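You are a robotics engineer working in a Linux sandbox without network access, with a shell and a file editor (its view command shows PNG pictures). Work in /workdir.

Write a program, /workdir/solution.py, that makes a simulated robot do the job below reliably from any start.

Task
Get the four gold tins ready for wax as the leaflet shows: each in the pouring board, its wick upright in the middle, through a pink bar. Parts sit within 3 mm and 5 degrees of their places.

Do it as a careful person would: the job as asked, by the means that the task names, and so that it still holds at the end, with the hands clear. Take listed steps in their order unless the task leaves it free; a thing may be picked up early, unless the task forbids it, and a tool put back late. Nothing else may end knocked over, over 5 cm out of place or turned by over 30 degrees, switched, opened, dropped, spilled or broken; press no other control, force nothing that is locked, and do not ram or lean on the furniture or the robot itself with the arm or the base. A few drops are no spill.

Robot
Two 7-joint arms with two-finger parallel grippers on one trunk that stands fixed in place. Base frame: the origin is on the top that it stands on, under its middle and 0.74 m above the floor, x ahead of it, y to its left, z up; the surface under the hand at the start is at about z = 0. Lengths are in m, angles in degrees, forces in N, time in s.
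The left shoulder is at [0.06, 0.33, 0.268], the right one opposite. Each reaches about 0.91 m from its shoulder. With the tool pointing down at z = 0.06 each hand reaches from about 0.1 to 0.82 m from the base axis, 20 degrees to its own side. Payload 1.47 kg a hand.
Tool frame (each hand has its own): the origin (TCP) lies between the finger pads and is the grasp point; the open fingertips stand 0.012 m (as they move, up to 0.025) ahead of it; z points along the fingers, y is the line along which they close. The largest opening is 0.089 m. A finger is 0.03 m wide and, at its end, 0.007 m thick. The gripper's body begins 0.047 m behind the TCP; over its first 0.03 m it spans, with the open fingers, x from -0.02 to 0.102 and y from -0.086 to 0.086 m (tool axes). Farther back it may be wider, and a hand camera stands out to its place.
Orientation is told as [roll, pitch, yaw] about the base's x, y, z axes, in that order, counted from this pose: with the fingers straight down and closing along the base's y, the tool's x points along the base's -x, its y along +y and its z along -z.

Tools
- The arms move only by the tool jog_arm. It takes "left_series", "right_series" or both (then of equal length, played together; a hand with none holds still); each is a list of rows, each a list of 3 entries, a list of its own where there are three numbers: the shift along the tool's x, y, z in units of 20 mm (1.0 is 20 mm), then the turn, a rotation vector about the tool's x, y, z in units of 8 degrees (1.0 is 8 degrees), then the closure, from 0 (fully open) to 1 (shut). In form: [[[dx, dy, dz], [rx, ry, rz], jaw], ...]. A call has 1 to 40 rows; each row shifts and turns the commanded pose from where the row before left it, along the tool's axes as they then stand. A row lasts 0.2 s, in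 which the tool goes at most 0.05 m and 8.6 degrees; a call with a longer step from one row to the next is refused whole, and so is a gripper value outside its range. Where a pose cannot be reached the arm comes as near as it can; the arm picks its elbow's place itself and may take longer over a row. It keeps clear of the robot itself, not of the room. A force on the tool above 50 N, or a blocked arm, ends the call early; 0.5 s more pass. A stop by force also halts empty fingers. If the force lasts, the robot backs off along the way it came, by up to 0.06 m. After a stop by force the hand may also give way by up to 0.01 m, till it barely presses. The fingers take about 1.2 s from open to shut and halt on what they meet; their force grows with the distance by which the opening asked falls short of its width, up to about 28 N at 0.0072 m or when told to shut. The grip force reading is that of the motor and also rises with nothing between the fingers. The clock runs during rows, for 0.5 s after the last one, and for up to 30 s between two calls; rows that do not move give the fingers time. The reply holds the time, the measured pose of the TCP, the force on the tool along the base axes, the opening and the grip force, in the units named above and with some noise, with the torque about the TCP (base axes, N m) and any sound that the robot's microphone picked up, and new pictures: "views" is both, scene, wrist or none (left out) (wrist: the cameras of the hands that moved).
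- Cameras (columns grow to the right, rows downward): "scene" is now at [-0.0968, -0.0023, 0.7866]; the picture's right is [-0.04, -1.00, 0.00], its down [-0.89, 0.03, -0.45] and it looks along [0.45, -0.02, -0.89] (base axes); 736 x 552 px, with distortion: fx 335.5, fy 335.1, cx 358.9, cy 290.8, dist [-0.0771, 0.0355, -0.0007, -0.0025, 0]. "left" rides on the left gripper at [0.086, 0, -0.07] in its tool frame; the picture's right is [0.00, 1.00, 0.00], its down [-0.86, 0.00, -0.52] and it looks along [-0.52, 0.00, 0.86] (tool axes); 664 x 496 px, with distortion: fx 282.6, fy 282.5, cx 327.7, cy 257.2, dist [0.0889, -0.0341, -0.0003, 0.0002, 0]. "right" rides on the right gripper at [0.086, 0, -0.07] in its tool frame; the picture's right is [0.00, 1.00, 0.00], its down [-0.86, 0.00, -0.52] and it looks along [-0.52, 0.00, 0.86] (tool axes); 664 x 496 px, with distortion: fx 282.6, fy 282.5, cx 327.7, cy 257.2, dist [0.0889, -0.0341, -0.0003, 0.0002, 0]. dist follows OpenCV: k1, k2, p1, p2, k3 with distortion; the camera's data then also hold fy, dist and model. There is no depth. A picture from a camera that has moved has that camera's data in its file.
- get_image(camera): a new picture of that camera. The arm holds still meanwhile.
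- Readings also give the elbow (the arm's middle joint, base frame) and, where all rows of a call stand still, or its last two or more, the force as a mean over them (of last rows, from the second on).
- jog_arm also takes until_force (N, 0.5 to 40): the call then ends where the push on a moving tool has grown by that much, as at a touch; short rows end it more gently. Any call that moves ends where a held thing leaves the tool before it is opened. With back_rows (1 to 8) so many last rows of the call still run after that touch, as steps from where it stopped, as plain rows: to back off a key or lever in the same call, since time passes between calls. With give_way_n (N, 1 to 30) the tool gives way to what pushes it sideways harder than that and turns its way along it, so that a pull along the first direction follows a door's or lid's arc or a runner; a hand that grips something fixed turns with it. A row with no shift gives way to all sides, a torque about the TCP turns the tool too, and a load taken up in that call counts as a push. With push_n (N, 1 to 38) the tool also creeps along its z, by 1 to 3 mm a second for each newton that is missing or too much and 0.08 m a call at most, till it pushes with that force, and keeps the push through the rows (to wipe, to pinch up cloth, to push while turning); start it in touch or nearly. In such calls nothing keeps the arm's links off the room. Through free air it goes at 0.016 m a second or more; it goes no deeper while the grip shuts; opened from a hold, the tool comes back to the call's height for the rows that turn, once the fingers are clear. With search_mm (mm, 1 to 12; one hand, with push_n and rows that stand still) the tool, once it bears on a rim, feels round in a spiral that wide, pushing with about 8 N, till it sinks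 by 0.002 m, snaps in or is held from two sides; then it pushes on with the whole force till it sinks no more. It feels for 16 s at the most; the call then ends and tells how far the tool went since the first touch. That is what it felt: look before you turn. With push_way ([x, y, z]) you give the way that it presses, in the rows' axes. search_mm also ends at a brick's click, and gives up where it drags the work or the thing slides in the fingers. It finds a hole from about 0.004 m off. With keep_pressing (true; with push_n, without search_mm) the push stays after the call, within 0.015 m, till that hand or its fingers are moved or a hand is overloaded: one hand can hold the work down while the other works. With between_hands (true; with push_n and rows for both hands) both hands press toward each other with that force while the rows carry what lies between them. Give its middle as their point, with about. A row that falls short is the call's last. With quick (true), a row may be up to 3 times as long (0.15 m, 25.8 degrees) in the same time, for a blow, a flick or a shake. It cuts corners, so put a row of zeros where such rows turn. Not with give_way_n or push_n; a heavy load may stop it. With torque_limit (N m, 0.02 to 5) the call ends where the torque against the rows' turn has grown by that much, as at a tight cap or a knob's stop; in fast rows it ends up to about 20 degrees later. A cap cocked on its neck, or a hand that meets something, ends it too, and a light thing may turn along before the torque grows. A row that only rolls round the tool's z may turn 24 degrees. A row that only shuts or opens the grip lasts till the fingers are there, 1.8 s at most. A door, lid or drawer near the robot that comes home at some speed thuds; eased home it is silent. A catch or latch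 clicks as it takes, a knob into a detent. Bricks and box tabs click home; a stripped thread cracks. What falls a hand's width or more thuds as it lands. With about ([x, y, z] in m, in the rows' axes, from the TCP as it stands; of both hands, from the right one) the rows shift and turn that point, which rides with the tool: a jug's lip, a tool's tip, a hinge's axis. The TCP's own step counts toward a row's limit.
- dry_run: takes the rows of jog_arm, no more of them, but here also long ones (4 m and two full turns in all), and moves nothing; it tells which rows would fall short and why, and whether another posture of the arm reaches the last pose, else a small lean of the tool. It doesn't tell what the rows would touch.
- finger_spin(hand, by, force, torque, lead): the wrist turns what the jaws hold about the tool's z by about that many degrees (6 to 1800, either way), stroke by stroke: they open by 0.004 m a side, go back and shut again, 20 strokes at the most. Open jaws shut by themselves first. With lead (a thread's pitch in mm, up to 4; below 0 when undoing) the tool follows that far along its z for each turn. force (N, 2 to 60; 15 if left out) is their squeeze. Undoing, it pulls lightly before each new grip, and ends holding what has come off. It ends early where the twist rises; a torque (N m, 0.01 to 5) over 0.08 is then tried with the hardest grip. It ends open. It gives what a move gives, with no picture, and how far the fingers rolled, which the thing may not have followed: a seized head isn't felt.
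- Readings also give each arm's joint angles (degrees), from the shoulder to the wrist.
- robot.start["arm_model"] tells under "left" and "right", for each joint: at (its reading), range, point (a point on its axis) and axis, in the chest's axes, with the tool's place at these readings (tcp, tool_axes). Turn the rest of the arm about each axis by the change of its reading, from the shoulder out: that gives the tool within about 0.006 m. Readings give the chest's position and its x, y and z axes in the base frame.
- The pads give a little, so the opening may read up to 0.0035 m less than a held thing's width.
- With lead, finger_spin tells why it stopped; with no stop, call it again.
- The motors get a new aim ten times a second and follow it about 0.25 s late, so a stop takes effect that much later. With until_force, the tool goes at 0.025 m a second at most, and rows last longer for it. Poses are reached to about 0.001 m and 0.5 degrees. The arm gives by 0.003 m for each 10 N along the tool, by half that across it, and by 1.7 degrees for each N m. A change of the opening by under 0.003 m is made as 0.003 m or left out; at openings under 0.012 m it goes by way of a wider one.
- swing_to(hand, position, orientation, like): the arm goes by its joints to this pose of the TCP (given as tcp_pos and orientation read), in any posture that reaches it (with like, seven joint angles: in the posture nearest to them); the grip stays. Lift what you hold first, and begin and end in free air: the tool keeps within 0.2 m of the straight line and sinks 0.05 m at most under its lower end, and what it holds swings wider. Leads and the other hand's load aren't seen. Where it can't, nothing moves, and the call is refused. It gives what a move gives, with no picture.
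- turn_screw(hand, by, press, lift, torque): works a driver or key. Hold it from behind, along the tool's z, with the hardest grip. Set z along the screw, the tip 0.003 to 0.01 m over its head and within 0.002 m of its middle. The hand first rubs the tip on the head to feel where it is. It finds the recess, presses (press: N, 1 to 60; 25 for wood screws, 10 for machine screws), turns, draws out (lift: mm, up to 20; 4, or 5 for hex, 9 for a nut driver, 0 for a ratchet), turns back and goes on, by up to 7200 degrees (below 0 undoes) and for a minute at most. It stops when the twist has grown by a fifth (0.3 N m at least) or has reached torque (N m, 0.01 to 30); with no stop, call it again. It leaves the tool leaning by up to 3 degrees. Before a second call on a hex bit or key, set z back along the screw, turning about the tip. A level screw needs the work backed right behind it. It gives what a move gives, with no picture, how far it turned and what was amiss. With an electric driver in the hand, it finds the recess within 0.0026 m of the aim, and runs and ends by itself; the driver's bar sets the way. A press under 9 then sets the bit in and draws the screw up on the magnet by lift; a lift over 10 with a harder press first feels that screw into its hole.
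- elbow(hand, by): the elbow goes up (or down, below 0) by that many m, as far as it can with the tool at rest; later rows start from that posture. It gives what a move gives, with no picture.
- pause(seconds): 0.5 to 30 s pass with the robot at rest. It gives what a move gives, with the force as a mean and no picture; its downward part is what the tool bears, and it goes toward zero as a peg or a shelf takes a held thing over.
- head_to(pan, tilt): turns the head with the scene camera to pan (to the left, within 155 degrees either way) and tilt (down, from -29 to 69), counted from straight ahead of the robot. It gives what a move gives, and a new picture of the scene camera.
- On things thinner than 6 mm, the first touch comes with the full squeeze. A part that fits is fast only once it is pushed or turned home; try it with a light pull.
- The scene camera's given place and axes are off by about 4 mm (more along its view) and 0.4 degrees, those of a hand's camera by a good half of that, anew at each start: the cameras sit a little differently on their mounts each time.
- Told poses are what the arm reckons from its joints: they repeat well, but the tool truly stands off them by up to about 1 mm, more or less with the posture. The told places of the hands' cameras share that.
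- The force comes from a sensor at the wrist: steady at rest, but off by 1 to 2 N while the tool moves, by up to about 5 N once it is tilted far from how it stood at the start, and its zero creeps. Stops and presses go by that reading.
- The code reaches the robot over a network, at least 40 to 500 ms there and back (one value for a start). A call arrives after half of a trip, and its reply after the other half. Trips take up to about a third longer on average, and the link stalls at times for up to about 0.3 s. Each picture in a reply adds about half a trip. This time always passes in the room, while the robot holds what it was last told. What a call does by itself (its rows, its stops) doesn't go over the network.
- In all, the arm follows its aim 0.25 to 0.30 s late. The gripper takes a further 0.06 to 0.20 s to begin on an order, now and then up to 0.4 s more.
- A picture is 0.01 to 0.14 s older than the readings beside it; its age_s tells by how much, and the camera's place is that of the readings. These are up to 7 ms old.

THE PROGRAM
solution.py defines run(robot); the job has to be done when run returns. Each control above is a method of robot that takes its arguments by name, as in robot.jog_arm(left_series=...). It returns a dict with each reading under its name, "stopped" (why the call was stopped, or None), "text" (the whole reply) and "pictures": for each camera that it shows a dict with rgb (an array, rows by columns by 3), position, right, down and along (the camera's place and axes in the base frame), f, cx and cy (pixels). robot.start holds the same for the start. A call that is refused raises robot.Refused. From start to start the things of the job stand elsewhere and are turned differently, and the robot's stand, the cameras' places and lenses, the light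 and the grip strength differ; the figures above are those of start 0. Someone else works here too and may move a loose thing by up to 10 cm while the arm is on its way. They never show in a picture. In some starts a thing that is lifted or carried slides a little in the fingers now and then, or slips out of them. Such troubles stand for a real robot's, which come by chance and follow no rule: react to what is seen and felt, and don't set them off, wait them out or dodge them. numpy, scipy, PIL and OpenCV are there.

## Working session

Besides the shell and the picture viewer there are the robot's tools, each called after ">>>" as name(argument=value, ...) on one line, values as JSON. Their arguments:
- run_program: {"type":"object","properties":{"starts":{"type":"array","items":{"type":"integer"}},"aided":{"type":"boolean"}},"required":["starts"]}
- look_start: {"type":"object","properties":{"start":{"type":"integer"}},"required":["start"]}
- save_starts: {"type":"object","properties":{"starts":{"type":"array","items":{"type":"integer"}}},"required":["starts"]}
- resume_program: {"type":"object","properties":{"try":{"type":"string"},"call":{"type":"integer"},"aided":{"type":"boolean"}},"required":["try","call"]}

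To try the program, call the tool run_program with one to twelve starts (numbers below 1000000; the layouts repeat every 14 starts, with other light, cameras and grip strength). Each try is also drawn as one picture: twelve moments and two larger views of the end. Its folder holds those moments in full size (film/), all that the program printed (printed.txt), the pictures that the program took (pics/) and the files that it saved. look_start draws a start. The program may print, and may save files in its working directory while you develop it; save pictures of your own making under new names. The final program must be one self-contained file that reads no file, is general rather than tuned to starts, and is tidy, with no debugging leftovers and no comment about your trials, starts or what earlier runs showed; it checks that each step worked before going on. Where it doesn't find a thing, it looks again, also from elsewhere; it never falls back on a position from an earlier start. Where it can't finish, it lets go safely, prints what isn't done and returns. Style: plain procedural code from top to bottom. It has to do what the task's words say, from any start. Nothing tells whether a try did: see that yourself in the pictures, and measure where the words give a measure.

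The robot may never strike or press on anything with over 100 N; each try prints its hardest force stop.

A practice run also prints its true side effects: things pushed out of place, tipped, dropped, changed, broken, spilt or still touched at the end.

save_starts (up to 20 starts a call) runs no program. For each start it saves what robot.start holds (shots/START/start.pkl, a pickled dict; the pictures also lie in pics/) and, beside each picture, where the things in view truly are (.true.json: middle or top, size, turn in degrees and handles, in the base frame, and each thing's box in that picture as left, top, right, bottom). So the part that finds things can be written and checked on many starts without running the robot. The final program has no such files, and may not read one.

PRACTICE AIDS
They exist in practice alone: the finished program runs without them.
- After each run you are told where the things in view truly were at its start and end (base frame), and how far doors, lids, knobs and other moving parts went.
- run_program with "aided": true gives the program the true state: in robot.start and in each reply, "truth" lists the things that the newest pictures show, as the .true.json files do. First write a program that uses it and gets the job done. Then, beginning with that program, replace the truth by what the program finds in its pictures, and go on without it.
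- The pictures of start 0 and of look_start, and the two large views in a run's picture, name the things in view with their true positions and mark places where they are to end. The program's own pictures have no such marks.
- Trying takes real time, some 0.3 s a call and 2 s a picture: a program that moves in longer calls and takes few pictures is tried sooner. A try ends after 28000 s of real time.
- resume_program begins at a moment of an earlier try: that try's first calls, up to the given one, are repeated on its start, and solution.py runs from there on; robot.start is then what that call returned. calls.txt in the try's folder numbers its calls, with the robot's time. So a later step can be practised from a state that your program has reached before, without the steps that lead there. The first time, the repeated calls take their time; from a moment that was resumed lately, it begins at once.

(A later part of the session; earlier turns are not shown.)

```bash
cd /workdir; python3 -c "
import json,pickle
for i in range(14):
    s=pickle.load(open(f'shots/{i}/start.pkl','rb'))
    print('== start',i,s['left_tcp_pos'],s['left_orientation'],s['right_tcp_pos'],s['right_orientation'],s['head pan, tilt'],s['chest position'], s['pictures']['scene']['position'])
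    t=json.load(open(f'shots/{i}/pics/000_scene.true.json'))['things']
    for x in sorted(t,key=lambda x:x['name']): print('   ',x['name'],x['centre'],x['size'],x['yaw'],x['tilt'],x['foot_top_z'], 'box' in x)
"
python3 -c "
from PIL import Image
ims=[Image.open(f'/workdir/shots/{i}/pics/000_scene.png') for i in range(14)]
for k in range(0,14,4):
    W=Image.new('RGB',(736*2,552*2))
    for j,im in enumerate(ims[k:k+4]): W.paste(im,((j%2)*736,(j//2)*552))
    W.save(f'/tmp/m{k}.png')
"
```

```text
== start 0 [0.4919, -0.0072, 0.3317] [0.0, -0.1, 0.1] [0.3829, -0.5219, 0.3522] [0.0, 0.0, 0.0] [-2.1, 63.3] [-0.0001, -0.0001, 0.268] [-0.0968 -0.0023  0.7866]
    gold tin [0.239, 0.311, 0.027] [0.056, 0.056, 0.042] 89.0 0 [0.006, 0.048] True
    gold tin [0.353, 0.343, 0.027] [0.056, 0.056, 0.042] -50.0 0 [0.006, 0.048] True
    gold tin [0.234, 0.231, 0.027] [0.056, 0.056, 0.042] -90.0 0 [0.006, 0.048] True
    gold tin [0.381, 0.221, 0.026] [0.056, 0.056, 0.042] -100.0 13 [-0.001, 0.054] True
    kraft card bundle [0.6, -0.46, 0.017] [0.105, 0.148, 0.034] -88.0 0 [0.0, 0.034] True
    pouring board [0.284, -0.129, 0.011] [0.19, 0.19, 0.022] -96.0 0 [0.0, 0.022] True
    waxed wick [0.196, -0.303, 0.043] [0.02, 0.02, 0.073] -90.0 0 [0.006, 0.079] True
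    waxed wick [0.252, -0.303, 0.043] [0.02, 0.02, 0.073] -90.0 0 [0.006, 0.079] True
    waxed wick [0.308, -0.303, 0.043] [0.02, 0.02, 0.073] -90.0 0 [0.006, 0.079] True
    waxed wick [0.364, -0.303, 0.043] [0.02, 0.02, 0.073] -90.0 0 [0.006, 0.079] True
    wick bar [0.252, -0.4, 0.014] [0.072, 0.017, 0.016] -90.0 0 [0.006, 0.022] False
    wick bar [0.308, -0.4, 0.014] [0.072, 0.017, 0.016] -90.0 0 [0.006, 0.022] True
    wick bar [0.405, -0.368, 0.011] [0.072, 0.017, 0.016] -154.0 5 [0.0, 0.022] True
    wick board [0.28, -0.365, 0.003] [0.19, 0.23, 0.006] -90.0 0 [0.0, 0.006] True
    wick leaflet [0.526, -0.082, 0.133] [0.42, 0.193, 0.265] -93.0 0 [0.0, 0.265] True
== start 1 [0.4541, -0.0899, 0.2961] [0.0, 0.0, 0.0] [0.3669, -0.5207, 0.3527] [-0.1, 0.1, 0.0] [2.3, 64.4] [-0.0001, 0.0001, 0.2681] [-0.098   0.0025  0.7856]
    gold tin [0.363, 0.372, 0.027] [0.056, 0.056, 0.042] -151.0 0 [0.006, 0.048] True
    gold tin [0.239, 0.282, 0.027] [0.056, 0.056, 0.042] -88.0 0 [0.006, 0.048] True
    gold tin [0.334, 0.248, 0.027] [0.056, 0.056, 0.042] -30.0 0 [0.006, 0.048] True
    kraft card bundle [0.6, -0.41, 0.017] [0.105, 0.148, 0.034] -88.0 0 [0.0, 0.034] True
    pouring board [0.291, -0.086, 0.011] [0.19, 0.19, 0.022] -91.0 0 [0.0, 0.022] True
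    waxed wick [0.203, -0.253, 0.043] [0.02, 0.02, 0.073] -93.0 0 [0.006, 0.079] True
    waxed wick [0.259, -0.256, 0.043] [0.02, 0.02, 0.073] -93.0 0 [0.006, 0.079] True
    waxed wick [0.315, -0.259, 0.043] [0.02, 0.02, 0.073] -93.0 0 [0.006, 0.079] True
    waxed wick [0.371, -0.262, 0.043] [0.02, 0.02, 0.073] -93.0 0 [0.006, 0.079] True
    wick bar [0.19, -0.322, 0.014] [0.072, 0.017, 0.016] -105.0 0 [0.006, 0.022] True
    wick bar [0.254, -0.353, 0.014] [0.072, 0.017, 0.016] -93.0 0 [0.006, 0.022] True
    wick bar [0.313, -0.342, 0.014] [0.072, 0.017, 0.016] 119.0 0 [0.006, 0.022] True
    wick bar [0.394, -0.401, 0.011] [0.072, 0.017, 0.016] -11.0 5 [0.0, 0.022] True
    wick board [0.283, -0.319, 0.003] [0.19, 0.23, 0.006] -93.0 0 [0.0, 0.006] True
    wick leaflet [0.554, -0.06, 0.133] [0.42, 0.193, 0.265] -86.0 0 [0.0, 0.265] True
== start 2 [0.4561, -0.0749, 0.2608] [0.1, 0.0, -0.1] [0.3768, -0.4073, 0.3469] [0.1, -0.1, 0.0] [0.9, 60.3] [0.0, -0.0, 0.2681] [-0.093   0.0011  0.7902]
    gold tin [0.264, 0.371, 0.026] [0.056, 0.056, 0.042] 28.0 13 [-0.003, 0.055] True
    gold tin [0.432, 0.375, 0.025] [0.056, 0.056, 0.042] -92.0 10 [-0.002, 0.052] True
    gold tin [0.272, 0.244, 0.027] [0.056, 0.056, 0.042] -11.0 0 [0.006, 0.048] True
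    gold tin [0.43, 0.196, 0.026] [0.056, 0.056, 0.042] 167.0 13 [-0.002, 0.055] True
    kraft card bundle [0.65, -0.46, 0.017] [0.105, 0.148, 0.034] -88.0 0 [0.0, 0.034] True
    pouring board [0.343, -0.14, 0.011] [0.19, 0.19, 0.022] -88.0 0 [0.0, 0.022] True
    waxed wick [0.246, -0.303, 0.043] [0.02, 0.02, 0.073] -90.0 0 [0.006, 0.079] True
    waxed wick [0.302, -0.303, 0.043] [0.02, 0.02, 0.073] -90.0 0 [0.006, 0.079] True
    waxed wick [0.358, -0.303, 0.043] [0.02, 0.02, 0.073] -90.0 0 [0.006, 0.079] True
    waxed wick [0.439, -0.312, 0.043] [0.02, 0.02, 0.073] -10.0 0 [0.006, 0.079] True
    wick bar [0.241, -0.365, 0.014] [0.072, 0.017, 0.016] 148.0 0 [0.006, 0.022] False
    wick bar [0.302, -0.4, 0.014] [0.072, 0.017, 0.016] -90.0 0 [0.006, 0.022] True
    wick bar [0.358, -0.4, 0.014] [0.072, 0.017, 0.016] -90.0 0 [0.006, 0.022] True
    wick bar [0.431, -0.429, 0.011] [0.072, 0.017, 0.016] -34.0 5 [0.0, 0.022] True
    wick board [0.33, -0.365, 0.003] [0.19, 0.23, 0.006] -90.0 0 [0.0, 0.006] True
    wick leaflet [0.609, -0.104, 0.133] [0.42, 0.193, 0.265] -89.0 0 [0.0, 0.265] True
== start 3 [0.4535, -0.0899, 0.2597] [0.0, 0.0, -0.1] [0.4211, -0.483, 0.2809] [0.0, 0.0, 0.0] [3.7, 61.5] [-0.0001, 0.0001, 0.2681] [-0.0946  0.0042  0.7887]
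    gold tin [0.247, 0.403, 0.027] [0.056, 0.056, 0.042] -137.0 0 [0.006, 0.048] True
    gold tin [0.38, 0.346, 0.027] [0.056, 0.056, 0.042] -148.0 0 [0.006, 0.048] True
    gold tin [0.271, 0.309, 0.027] [0.056, 0.056, 0.042] 121.0 0 [0.006, 0.048] True
    gold tin [0.361, 0.241, 0.027] [0.056, 0.056, 0.042] -177.0 0 [0.006, 0.048] True
    kraft card bundle [0.65, -0.41, 0.017] [0.105, 0.148, 0.034] -88.0 0 [0.0, 0.034] True
    pouring board [0.324, -0.087, 0.011] [0.19, 0.19, 0.022] -78.0 0 [0.0, 0.022] True
    waxed wick [0.253, -0.253, 0.043] [0.02, 0.02, 0.073] -92.0 0 [0.006, 0.079] True
    waxed wick [0.309, -0.256, 0.043] [0.02, 0.02, 0.073] -92.0 0 [0.006, 0.079] True
    waxed wick [0.365, -0.258, 0.043] [0.02, 0.02, 0.073] -92.0 0 [0.006, 0.079] True
    waxed wick [0.421, -0.261, 0.043] [0.02, 0.02, 0.073] -92.0 0 [0.006, 0.079] True
    wick bar [0.196, -0.385, 0.008] [0.072, 0.017, 0.016] 87.0 0 [0.0, 0.016] True
    wick bar [0.312, -0.33, 0.014] [0.072, 0.017, 0.016] -85.0 0 [0.006, 0.022] True
    wick bar [0.361, -0.355, 0.014] [0.072, 0.017, 0.016] -92.0 0 [0.006, 0.022] True
    wick bar [0.449, -0.35, 0.011] [0.072, 0.017, 0.016] -7.0 5 [0.0, 0.022] True
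    wick board [0.335, -0.319, 0.003] [0.19, 0.23, 0.006] -92.0 0 [0.0, 0.006] True
    wick leaflet [0.614, -0.04, 0.133] [0.42, 0.193, 0.265] -90.0 0 [0.0, 0.265] True
== start 4 [0.4632, -0.0135, 0.3072] [0.1, 0.0, 0.1] [0.3603, -0.5432, 0.3124] [0.1, 0.1, 0.0] [0.9, 62.6] [-0.0, -0.0001, 0.2681] [-0.0958  0.001   0.7875]
    gold tin [0.261, 0.353, 0.027] [0.056, 0.056, 0.042] 95.0 0 [0.006, 0.048] True
    gold tin [0.408, 0.35, 0.027] [0.056, 0.056, 0.042] -28.0 0 [0.006, 0.048] True
    gold tin [0.28, 0.245, 0.027] [0.056, 0.056, 0.042] 100.0 0 [0.006, 0.048] True
    gold tin [0.382, 0.243, 0.027] [0.056, 0.056, 0.042] -86.0 0 [0.006, 0.048] True
    kraft card bundle [0.65, -0.46, 0.017] [0.105, 0.148, 0.034] -88.0 0 [0.0, 0.034] True
    pouring board [0.335, -0.106, 0.011] [0.19, 0.19, 0.022] -89.0 0 [0.0, 0.022] True
    waxed wick [0.246, -0.303, 0.043] [0.02, 0.02, 0.073] -90.0 0 [0.006, 0.079] True
    waxed wick [0.302, -0.303, 0.043] [0.02, 0.02, 0.073] -90.0 0 [0.006, 0.079] True
    waxed wick [0.358, -0.303, 0.043] [0.02, 0.02, 0.073] -90.0 0 [0.006, 0.079] True
    waxed wick [0.414, -0.303, 0.043] [0.02, 0.02, 0.073] -90.0 0 [0.006, 0.079] True
    wick bar [0.211, -0.437, 0.011] [0.072, 0.017, 0.016] -171.0 5 [0.0, 0.022] False
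    wick bar [0.302, -0.4, 0.014] [0.072, 0.017, 0.016] -90.0 0 [0.006, 0.022] True
    wick bar [0.358, -0.4, 0.014] [0.072, 0.017, 0.016] -90.0 0 [0.006, 0.022] True
    wick bar [0.444, -0.39, 0.011] [0.072, 0.017, 0.016] 164.0 5 [0.0, 0.022] True
    wick board [0.33, -0.365, 0.003] [0.19, 0.23, 0.006] -90.0 0 [0.0, 0.006] True
    wick leaflet [0.576, -0.082, 0.133] [0.42, 0.193, 0.265] -92.0 0 [0.0, 0.265] True
== start 5 [0.4607, -0.0415, 0.2228] [0.0, 0.0, 0.0] [0.3751, -0.5194, 0.3203] [-0.1, -0.1, 0.0] [3.7, 62.1] [0.0, -0.0002, 0.2681] [-0.0954  0.0042  0.7881]
    gold tin [0.272, 0.394, 0.027] [0.056, 0.056, 0.042] 136.0 0 [0.006, 0.048] True
    gold tin [0.386, 0.421, 0.026] [0.056, 0.056, 0.042] 83.0 12 [-0.001, 0.053] True
    gold tin [0.291, 0.239, 0.027] [0.056, 0.056, 0.042] -172.0 0 [0.006, 0.048] True
    gold tin [0.399, 0.251, 0.027] [0.056, 0.056, 0.042] -146.0 0 [0.006, 0.048] True
    kraft card bundle [0.65, -0.41, 0.017] [0.105, 0.148, 0.034] -88.0 0 [0.0, 0.034] True
    pouring board [0.32, -0.091, 0.011] [0.19, 0.19, 0.022] -93.0 0 [0.0, 0.022] True
    waxed wick [0.256, -0.255, 0.043] [0.02, 0.02, 0.073] -87.0 0 [0.006, 0.079] True
    waxed wick [0.312, -0.252, 0.043] [0.02, 0.02, 0.073] -87.0 0 [0.006, 0.079] True
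    waxed wick [0.368, -0.25, 0.043] [0.02, 0.02, 0.073] -87.0 0 [0.006, 0.079] True
    waxed wick [0.423, -0.247, 0.043] [0.02, 0.02, 0.073] -87.0 0 [0.006, 0.079] True
    wick bar [0.233, -0.322, 0.011] [0.072, 0.017, 0.016] 131.0 5 [0.0, 0.022] True
    wick bar [0.316, -0.349, 0.014] [0.072, 0.017, 0.016] -87.0 0 [0.006, 0.022] True
    wick bar [0.372, -0.346, 0.014] [0.072, 0.017, 0.016] -87.0 0 [0.006, 0.022] True
    wick bar [0.442, -0.404, 0.011] [0.072, 0.017, 0.016] -26.0 5 [0.0, 0.022] True
    wick board [0.342, -0.313, 0.003] [0.19, 0.23, 0.006] -87.0 0 [0.0, 0.006] True
    wick leaflet [0.599, -0.097, 0.133] [0.42, 0.193, 0.265] -89.0 0 [0.0, 0.265] True
== start 6 [0.4564, -0.0754, 0.2226] [0.0, 0.0, 0.0] [0.4411, -0.465, 0.2548] [0.0, 0.0, 0.0] [1.6, 62.5] [-0.0001, 0.0001, 0.2679] [-0.0957  0.0018  0.7876]
    gold tin [0.274, 0.41, 0.027] [0.056, 0.056, 0.042] 145.0 0 [0.006, 0.048] True
    gold tin [0.406, 0.396, 0.027] [0.056, 0.056, 0.042] 126.0 0 [0.006, 0.048] True
    gold tin [0.266, 0.307, 0.027] [0.056, 0.056, 0.042] -106.0 0 [0.006, 0.048] True
    gold tin [0.388, 0.266, 0.027] [0.056, 0.056, 0.042] 138.0 0 [0.006, 0.048] True
    kraft card bundle [0.65, -0.41, 0.017] [0.105, 0.148, 0.034] -88.0 0 [0.0, 0.034] True
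    pouring board [0.335, -0.08, 0.011] [0.19, 0.19, 0.022] -87.0 0 [0.0, 0.022] True
    waxed wick [0.246, -0.253, 0.043] [0.02, 0.02, 0.073] -90.0 0 [0.006, 0.079] True
    waxed wick [0.302, -0.253, 0.043] [0.02, 0.02, 0.073] -90.0 0 [0.006, 0.079] True
    waxed wick [0.358, -0.253, 0.043] [0.02, 0.02, 0.073] -90.0 0 [0.006, 0.079] True
    waxed wick [0.414, -0.253, 0.043] [0.02, 0.02, 0.073] -90.0 0 [0.006, 0.079] True
    wick bar [0.205, -0.386, 0.011] [0.072, 0.017, 0.016] -163.0 5 [0.0, 0.022] True
    wick bar [0.295, -0.322, 0.014] [0.072, 0.017, 0.016] -67.0 0 [0.006, 0.022] True
    wick bar [0.358, -0.35, 0.014] [0.072, 0.017, 0.016] -90.0 0 [0.006, 0.022] True
    wick bar [0.369, -0.48, 0.008] [0.072, 0.017, 0.016] -42.0 0 [0.0, 0.016] False
    wick board [0.33, -0.315, 0.003] [0.19, 0.23, 0.006] -90.0 0 [0.0, 0.006] True
    wick leaflet [0.596, -0.035, 0.133] [0.42, 0.193, 0.265] -90.0 0 [0.0, 0.265] True
== start 7 [0.4623, -0.0158, 0.2574] [0.0, 0.0, -0.1] [0.4233, -0.4811, 0.309] [0.0, 0.0, 0.0] [0.8, 63.6] [-0.0001, -0.0001, 0.2681] [-0.0971  0.0009  0.7863]
    gold tin [0.181, 0.37, 0.026] [0.056, 0.056, 0.042] 33.0 12 [-0.002, 0.054] True
    gold tin [0.364, 0.369, 0.027] [0.056, 0.056, 0.042] 7.0 0 [0.006, 0.048] True
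    gold tin [0.254, 0.242, 0.027] [0.056, 0.056, 0.042] -77.0 0 [0.006, 0.048] True
    gold tin [0.355, 0.28, 0.027] [0.056, 0.056, 0.042] 94.0 0 [0.006, 0.048] True
    kraft card bundle [0.6, -0.46, 0.017] [0.105, 0.148, 0.034] -88.0 0 [0.0, 0.034] True
    pouring board [0.284, -0.101, 0.011] [0.19, 0.19, 0.022] -71.0 0 [0.0, 0.022] True
    tin board [0.289, 0.296, 0.003] [0.18, 0.19, 0.006] -77.0 0 [0.0, 0.006] True
    waxed wick [0.196, -0.303, 0.043] [0.02, 0.02, 0.073] -90.0 0 [0.006, 0.079] True
    waxed wick [0.252, -0.303, 0.043] [0.02, 0.02, 0.073] -90.0 0 [0.006, 0.079] True
    waxed wick [0.308, -0.303, 0.043] [0.02, 0.02, 0.073] -90.0 0 [0.006, 0.079] True
    waxed wick [0.364, -0.303, 0.043] [0.02, 0.02, 0.073] -90.0 0 [0.006, 0.079] True
    wick bar [0.18, -0.371, 0.011] [0.072, 0.017, 0.016] -10.0 5 [0.0, 0.022] True
    wick bar [0.308, -0.4, 0.014] [0.072, 0.017, 0.016] -90.0 0 [0.006, 0.022] True
    wick bar [0.414, -0.419, 0.011] [0.072, 0.017, 0.016] 33.0 5 [0.0, 0.022] True
    wick board [0.28, -0.365, 0.003] [0.19, 0.23, 0.006] -90.0 0 [0.0, 0.006] True
    wick leaflet [0.561, -0.07, 0.133] [0.42, 0.193, 0.265] -90.0 0 [0.0, 0.265] True
== start 8 [0.462, -0.0222, 0.2484] [0.0, 0.0, -0.1] [0.4125, -0.4901, 0.2765] [0.0, 0.1, 0.1] [1.9, 61.3] [0.0001, 0.0, 0.268] [-0.0943  0.0022  0.789 ]
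    gold tin [0.261, 0.402, 0.027] [0.056, 0.056, 0.042] -59.0 0 [0.006, 0.048] True
    gold tin [0.376, 0.369, 0.027] [0.056, 0.056, 0.042] -90.0 0 [0.006, 0.048] True
    gold tin [0.269, 0.254, 0.027] [0.056, 0.056, 0.042] 113.0 0 [0.006, 0.048] True
    gold tin [0.383, 0.266, 0.027] [0.056, 0.056, 0.042] -133.0 0 [0.006, 0.048] True
    kraft card bundle [0.65, -0.41, 0.017] [0.105, 0.148, 0.034] -88.0 0 [0.0, 0.034] True
    pouring board [0.341, -0.097, 0.011] [0.19, 0.19, 0.022] -83.0 0 [0.0, 0.022] True
    waxed wick [0.246, -0.253, 0.043] [0.02, 0.02, 0.073] -90.0 0 [0.006, 0.079] True
    waxed wick [0.302, -0.253, 0.043] [0.02, 0.02, 0.073] -90.0 0 [0.006, 0.079] True
    waxed wick [0.358, -0.253, 0.043] [0.02, 0.02, 0.073] -90.0 0 [0.006, 0.079] True
    waxed wick [0.414, -0.253, 0.043] [0.02, 0.02, 0.073] -90.0 0 [0.006, 0.079] True
    wick bar [0.169, -0.295, 0.008] [0.072, 0.017, 0.016] -71.0 0 [0.0, 0.016] True
    wick bar [0.302, -0.35, 0.014] [0.072, 0.017, 0.016] -90.0 0 [0.006, 0.022] True
    wick bar [0.365, -0.304, 0.014] [0.072, 0.017, 0.016] -164.0 0 [0.006, 0.022] True
    wick bar [0.449, -0.327, 0.011] [0.072, 0.017, 0.016] -54.0 5 [0.0, 0.022] True
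    wick board [0.33, -0.315, 0.003] [0.19, 0.23, 0.006] -90.0 0 [0.0, 0.006] True
    wick leaflet [0.6, -0.063, 0.133] [0.42, 0.193, 0.265] -90.0 0 [0.0, 0.265] True
== start 9 [0.462, -0.0274, 0.2437] [0.0, 0.0, 0.0] [0.3537, -0.5344, 0.3234] [0.1, -0.2, 0.0] [0.6, 61.4] [-0.0, 0.0, 0.268] [-9.440e-02  7.000e-04  7.888e-01]
    gold tin [0.263, 0.412, 0.027] [0.056, 0.056, 0.042] -148.0 0 [0.006, 0.048] True
    gold tin [0.428, 0.348, 0.026] [0.056, 0.056, 0.042] -81.0 13 [-0.001, 0.054] True
    gold tin [0.268, 0.232, 0.026] [0.056, 0.056, 0.042] -161.0 13 [-0.002, 0.055] True
    gold tin [0.399, 0.245, 0.027] [0.056, 0.056, 0.042] -3.0 0 [0.006, 0.048] True
    kraft card bundle [0.65, -0.41, 0.017] [0.105, 0.148, 0.034] -88.0 0 [0.0, 0.034] True
    pouring board [0.326, -0.084, 0.011] [0.19, 0.19, 0.022] -93.0 0 [0.0, 0.022] True
    waxed wick [0.246, -0.253, 0.043] [0.02, 0.02, 0.073] -90.0 0 [0.006, 0.079] True
    waxed wick [0.302, -0.253, 0.043] [0.02, 0.02, 0.073] -90.0 0 [0.006, 0.079] True
    waxed wick [0.358, -0.253, 0.043] [0.02, 0.02, 0.073] -90.0 0 [0.006, 0.079] True
    waxed wick [0.414, -0.253, 0.043] [0.02, 0.02, 0.073] -90.0 0 [0.006, 0.079] True
    wick bar [0.195, -0.299, 0.008] [0.072, 0.017, 0.016] -76.0 0 [0.0, 0.016] True
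    wick bar [0.302, -0.35, 0.014] [0.072, 0.017, 0.016] -90.0 0 [0.006, 0.022] True
    wick bar [0.358, -0.35, 0.014] [0.072, 0.017, 0.016] -90.0 0 [0.006, 0.022] True
    wick bar [0.437, -0.437, 0.011] [0.072, 0.017, 0.016] 88.0 5 [0.0, 0.022] True
    wick board [0.33, -0.315, 0.003] [0.19, 0.23, 0.006] -90.0 0 [0.0, 0.006] True
    wick leaflet [0.598, -0.072, 0.133] [0.42, 0.193, 0.265] -84.0 0 [0.0, 0.265] True
== start 10 [0.4623, -0.0239, 0.3376] [0.0, 0.0, 0.1] [0.1864, -0.7104, 0.3015] [0.0, 0.0, 0.0] [-6.3, 61.4] [0.0001, 0.0, 0.268] [-0.0948 -0.0072  0.7889]
    gold tin [0.254, 0.322, 0.026] [0.056, 0.056, 0.042] 35.0 12 [-0.003, 0.055] True
    gold tin [0.374, 0.273, 0.027] [0.056, 0.056, 0.042] -88.0 0 [0.006, 0.048] True
    gold tin [0.259, 0.226, 0.027] [0.056, 0.056, 0.042] 58.0 0 [0.006, 0.048] True
    gold tin [0.432, 0.168, 0.026] [0.056, 0.056, 0.042] 49.0 13 [-0.003, 0.056] True
    pouring board [0.34, -0.154, 0.011] [0.19, 0.19, 0.022] -112.0 0 [0.0, 0.022] True
    tin board [0.33, 0.228, 0.003] [0.18, 0.19, 0.006] -88.0 0 [0.0, 0.006] True
    waxed wick [0.253, -0.354, 0.043] [0.02, 0.02, 0.073] -95.0 0 [0.006, 0.079] True
    waxed wick [0.309, -0.358, 0.043] [0.02, 0.02, 0.073] -95.0 0 [0.006, 0.079] True
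    waxed wick [0.364, -0.363, 0.043] [0.02, 0.02, 0.073] -95.0 0 [0.006, 0.079] True
    waxed wick [0.42, -0.368, 0.043] [0.02, 0.02, 0.073] -95.0 0 [0.006, 0.079] True
    wick bar [0.212, -0.417, 0.011] [0.072, 0.017, 0.016] -22.0 5 [0.0, 0.022] False
    wick bar [0.301, -0.455, 0.014] [0.072, 0.017, 0.016] -95.0 0 [0.006, 0.022] False
    wick bar [0.356, -0.46, 0.014] [0.072, 0.017, 0.016] -95.0 0 [0.006, 0.022] True
    wick bar [0.428, -0.47, 0.011] [0.072, 0.017, 0.016] -35.0 5 [0.0, 0.022] True
    wick board [0.331, -0.423, 0.003] [0.19, 0.23, 0.006] -95.0 0 [0.0, 0.006] True
    wick leaflet [0.595, -0.157, 0.133] [0.42, 0.193, 0.265] -92.0 0 [0.0, 0.265] True
== start 11 [0.4592, -0.0568, 0.2222] [0.0, 0.1, 0.1] [0.4419, -0.4644, 0.2476] [-0.1, 0.0, 0.0] [-0.6, 62.8] [0.0, 0.0001, 0.268] [-9.610e-02 -7.000e-04  7.873e-01]
    gold tin [0.234, 0.372, 0.026] [0.056, 0.056, 0.042] 115.0 12 [-0.002, 0.055] True
    gold tin [0.326, 0.319, 0.027] [0.056, 0.056, 0.042] -90.0 0 [0.006, 0.048] True
    gold tin [0.234, 0.231, 0.027] [0.056, 0.056, 0.042] -90.0 0 [0.006, 0.048] True
    gold tin [0.385, 0.227, 0.026] [0.056, 0.056, 0.042] 124.0 11 [-0.002, 0.053] True
    kraft card bundle [0.6, -0.46, 0.017] [0.105, 0.148, 0.034] -88.0 0 [0.0, 0.034] True
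    pouring board [0.272, -0.094, 0.011] [0.19, 0.19, 0.022] -96.0 0 [0.0, 0.022] True
    tin board [0.28, 0.275, 0.003] [0.18, 0.19, 0.006] -90.0 0 [0.0, 0.006] True
    waxed wick [0.204, -0.303, 0.043] [0.02, 0.02, 0.073] -88.0 0 [0.006, 0.079] True
    waxed wick [0.26, -0.301, 0.043] [0.02, 0.02, 0.073] -88.0 0 [0.006, 0.079] True
    waxed wick [0.316, -0.3, 0.043] [0.02, 0.02, 0.073] -88.0 0 [0.006, 0.079] True
    waxed wick [0.372, -0.298, 0.043] [0.02, 0.02, 0.073] -88.0 0 [0.006, 0.079] True
    wick bar [0.263, -0.398, 0.014] [0.072, 0.017, 0.016] -88.0 0 [0.006, 0.022] True
    wick bar [0.319, -0.397, 0.014] [0.072, 0.017, 0.016] -88.0 0 [0.006, 0.022] True
    wick bar [0.384, -0.493, 0.008] [0.072, 0.017, 0.016] -90.0 0 [0.0, 0.016] True
    wick board [0.29, -0.362, 0.003] [0.19, 0.23, 0.006] -88.0 0 [0.0, 0.006] True
    wick leaflet [0.552, -0.082, 0.133] [0.42, 0.193, 0.265] -89.0 0 [0.0, 0.265] True
== start 12 [0.4631, -0.0016, 0.3054] [0.0, 0.0, 0.0] [0.336, -0.4044, 0.352] [0.0, 0.0, 0.0] [1.4, 59.9] [0.0002, -0.0002, 0.2681] [-0.0927  0.0016  0.7905]
    gold tin [0.282, 0.396, 0.027] [0.056, 0.056, 0.042] -86.0 0 [0.006, 0.048] True
    gold tin [0.374, 0.402, 0.027] [0.056, 0.056, 0.042] -86.0 0 [0.006, 0.048] True
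    gold tin [0.288, 0.308, 0.027] [0.056, 0.056, 0.042] -86.0 0 [0.006, 0.048] True
    gold tin [0.402, 0.263, 0.026] [0.056, 0.056, 0.042] -77.0 12 [-0.001, 0.054] True
    pouring board [0.339, -0.09, 0.011] [0.19, 0.19, 0.022] -88.0 0 [0.0, 0.022] True
    waxed wick [0.246, -0.253, 0.043] [0.02, 0.02, 0.073] -90.0 0 [0.006, 0.079] True
    waxed wick [0.302, -0.253, 0.043] [0.02, 0.02, 0.073] -90.0 0 [0.006, 0.079] True
    waxed wick [0.358, -0.253, 0.043] [0.02, 0.02, 0.073] -90.0 0 [0.006, 0.079] True
    waxed wick [0.414, -0.253, 0.043] [0.02, 0.02, 0.073] -90.0 0 [0.006, 0.079] True
    wick bar [0.166, -0.307, 0.008] [0.072, 0.017, 0.016] 141.0 0 [0.0, 0.016] True
    wick bar [0.302, -0.35, 0.014] [0.072, 0.017, 0.016] -90.0 0 [0.006, 0.022] True
    wick bar [0.35, -0.328, 0.014] [0.072, 0.017, 0.016] -84.0 0 [0.006, 0.022] True
    wick bar [0.472, -0.414, 0.009] [0.072, 0.017, 0.016] -147.0 90 [0.0, 0.017] True
    wick board [0.33, -0.315, 0.003] [0.19, 0.23, 0.006] -90.0 0 [0.0, 0.006] True
    wick leaflet [0.603, -0.025, 0.133] [0.42, 0.193, 0.265] -91.0 0 [0.0, 0.265] True
== start 13 [0.3892, -0.0478, 0.3377] [-0.1, 0.0, 0.1] [0.3313, -0.5135, 0.3523] [0.2, 0.0, -0.1] [-5.7, 64.0] [-0.0001, 0.0001, 0.2678] [-0.0978 -0.0062  0.786 ]
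    gold tin [0.185, 0.379, 0.026] [0.056, 0.056, 0.042] 67.0 12 [-0.003, 0.055] True
    gold tin [0.318, 0.353, 0.027] [0.056, 0.056, 0.042] 163.0 0 [0.006, 0.048] True
    gold tin [0.226, 0.244, 0.027] [0.056, 0.056, 0.042] -78.0 0 [0.006, 0.048] True
    gold tin [0.374, 0.267, 0.026] [0.056, 0.056, 0.042] 9.0 12 [-0.001, 0.052] True
    kraft card bundle [0.6, -0.46, 0.017] [0.105, 0.148, 0.034] -88.0 0 [0.0, 0.034] True
    pouring board [0.284, -0.123, 0.011] [0.19, 0.19, 0.022] -104.0 0 [0.0, 0.022] True
    waxed wick [0.196, -0.303, 0.043] [0.02, 0.02, 0.073] -90.0 0 [0.006, 0.079] True
    waxed wick [0.252, -0.303, 0.043] [0.02, 0.02, 0.073] -90.0 0 [0.006, 0.079] True
    waxed wick [0.308, -0.303, 0.043] [0.02, 0.02, 0.073] -90.0 0 [0.006, 0.079] True
    waxed wick [0.364, -0.303, 0.043] [0.02, 0.02, 0.073] -90.0 0 [0.006, 0.079] True
    wick bar [0.153, -0.441, 0.011] [0.072, 0.017, 0.016] -132.0 5 [0.0, 0.022] False
    wick bar [0.252, -0.4, 0.014] [0.072, 0.017, 0.016] -90.0 0 [0.006, 0.022] False
    wick bar [0.308, -0.4, 0.014] [0.072, 0.017, 0.016] -90.0 0 [0.006, 0.022] True
    wick bar [0.414, -0.361, 0.011] [0.072, 0.017, 0.016] 14.0 5 [0.0, 0.022] True
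    wick board [0.28, -0.365, 0.003] [0.19, 0.23, 0.006] -90.0 0 [0.0, 0.006] True
    wick leaflet [0.529, -0.114, 0.133] [0.42, 0.193, 0.265] -89.0 0 [0.0, 0.265] True
```

View /tmp/m0.png

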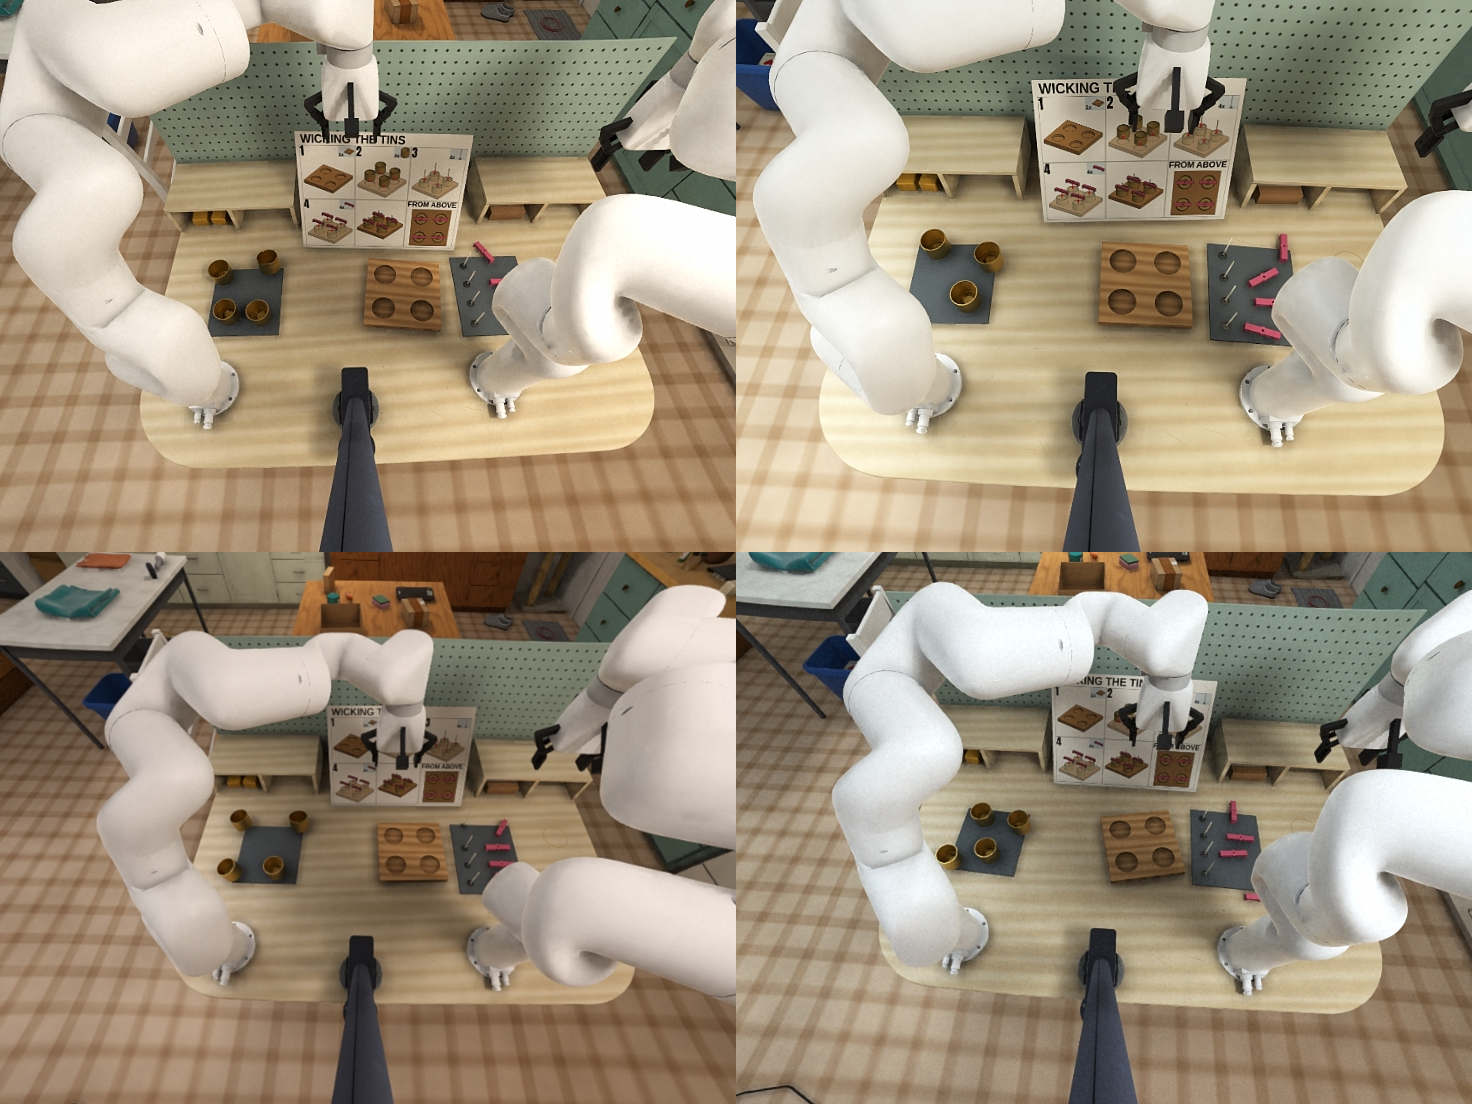

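View /tmp/m4.png

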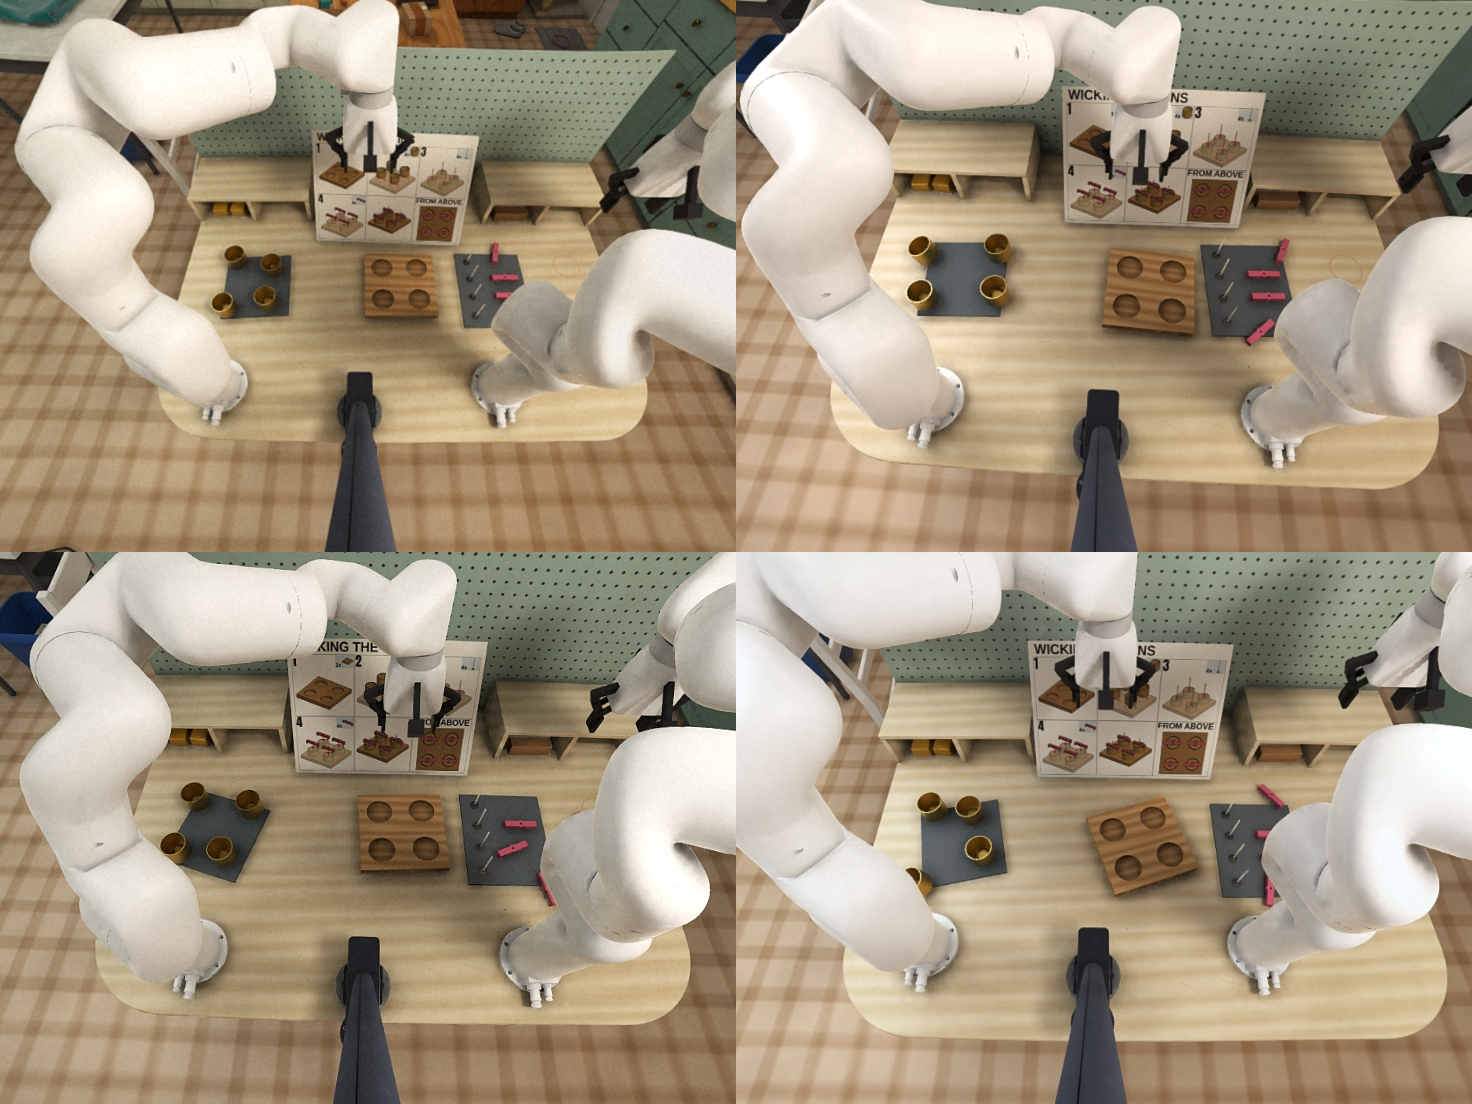

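View /tmp/m8.png

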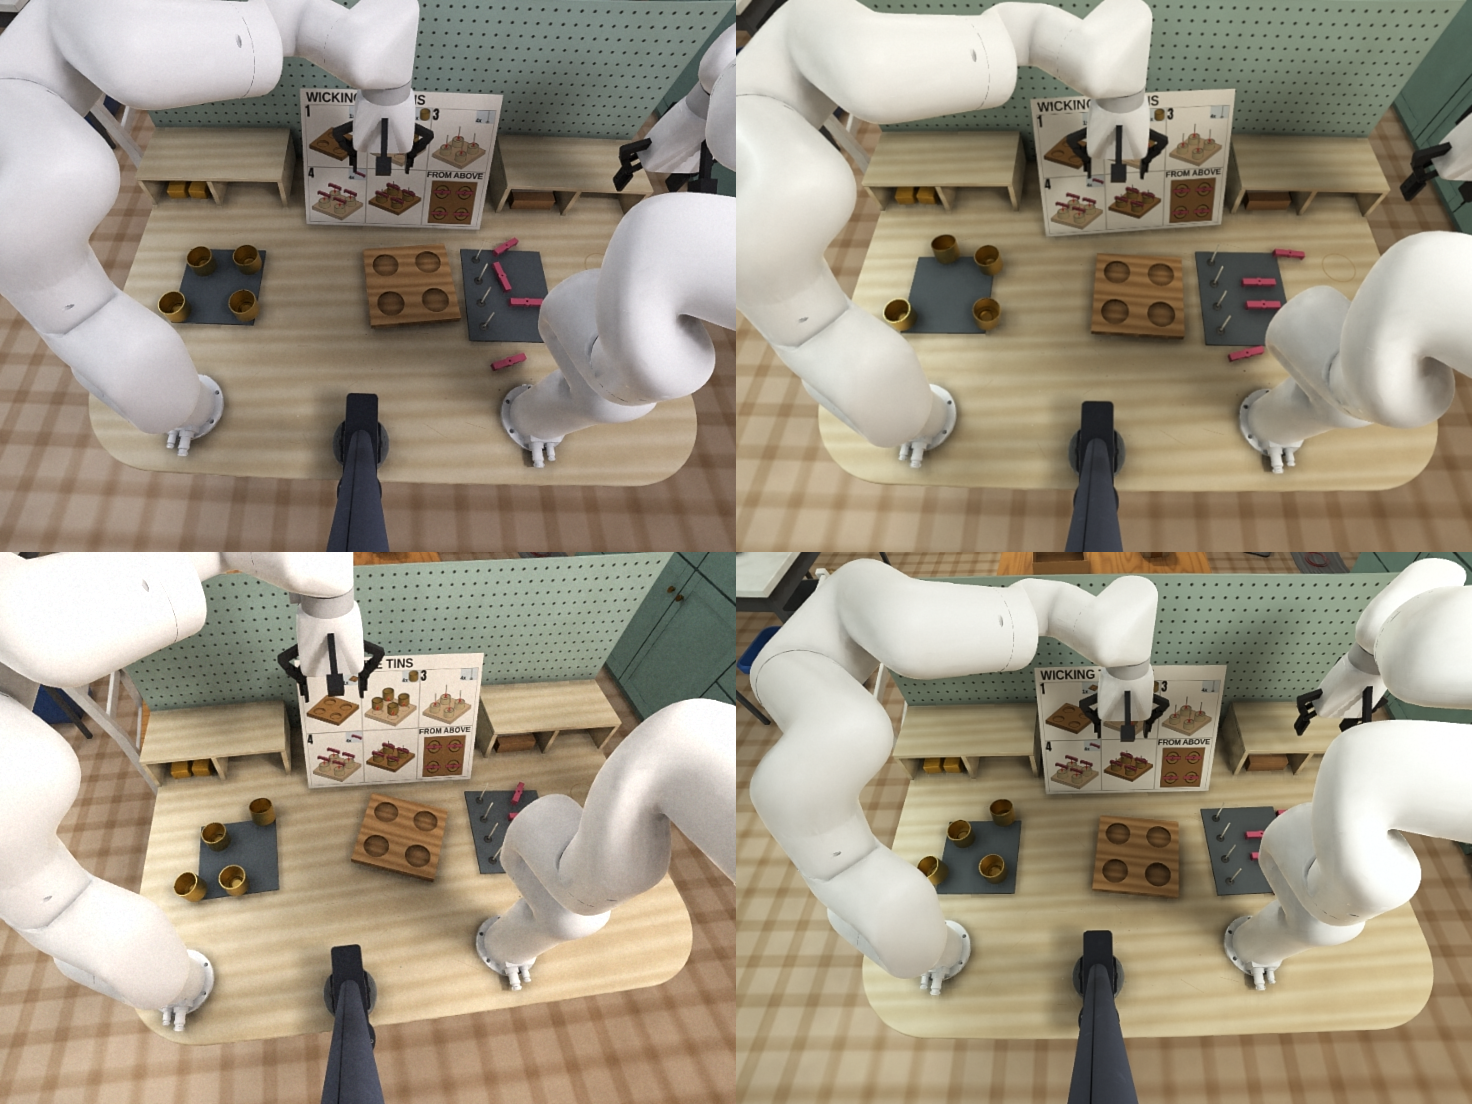

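>>> look_start(start=12)

```text
clock: 0.0
left_tcp_pos: [0.4631, -0.0016, 0.3054]
left_orientation: [0.0, 0.0, 0.0]
left_wrist_force: [0.0, 0.0, 0.0]
left_moment: [0.0, 0.0, 0.0]
left_gripper_width: 0.0889
left_grip_force: 0.0
left_joint angles: [30.2, 8.5, 10.2, 94.0, -1.5, 77.6, -139.4]
left_elbow: [0.137, 0.2741, 0.55]
right_tcp_pos: [0.336, -0.4044, 0.352]
right_orientation: [0.0, 0.0, 0.0]
right_wrist_force: [0.0, 0.0, 0.0]
right_moment: [0.0, 0.0, 0.0]
right_gripper_width: 0.0889
right_grip_force: 0.1
right_joint angles: [-52.7, -42.3, 24.0, 128.4, 15.9, 91.3, 145.9]
right_elbow: [-0.0212, -0.1882, 0.517]
chest position: [0.0002, -0.0002, 0.2681]
chest axes: [[1.0, 0.0, 0.0], [0.0, 1.0, 0.0], [0.0, 0.0, 1.0]]
head pan, tilt: [1.4, 59.9]
pictures: runs/002_start12/pics/000_scene.png, runs/002_start12/pics/000_right.png, runs/002_start12/pics/000_left.png
```

View /workdir/runs/002_start12/pics/000_right.png

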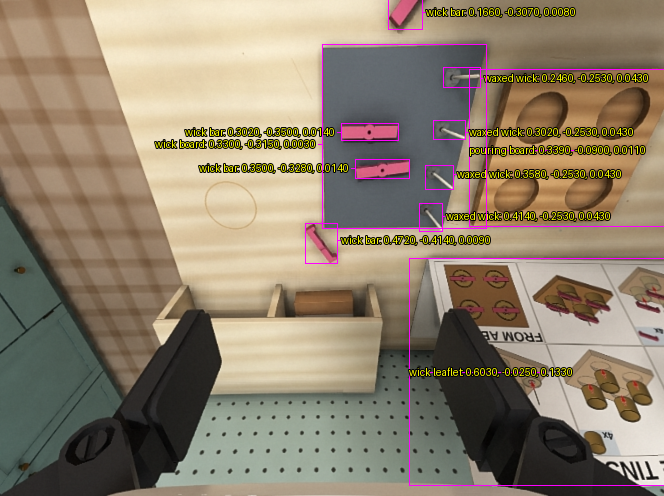

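```bash
cd /workdir; python3 -c "
from PIL import Image
ims=[Image.open(f'/workdir/shots/{i}/pics/000_left.png').rotate(180) for i in (2,5,6,11)]
W=Image.new('RGB',(664*2,496*2))
for j,im in enumerate(ims): W.paste(im,((j%2)*664,(j//2)*496))
W.save('/tmp/l.png')
ims=[Image.open(f'/workdir/shots/{i}/pics/000_right.png') for i in (3,6,11,12)]
W=Image.new('RGB',(664*2,496*2))
for j,im in enumerate(ims): W.paste(im,((j%2)*664,(j//2)*496))
W.save('/tmp/r.png')
"
```

```text
(no output)
```

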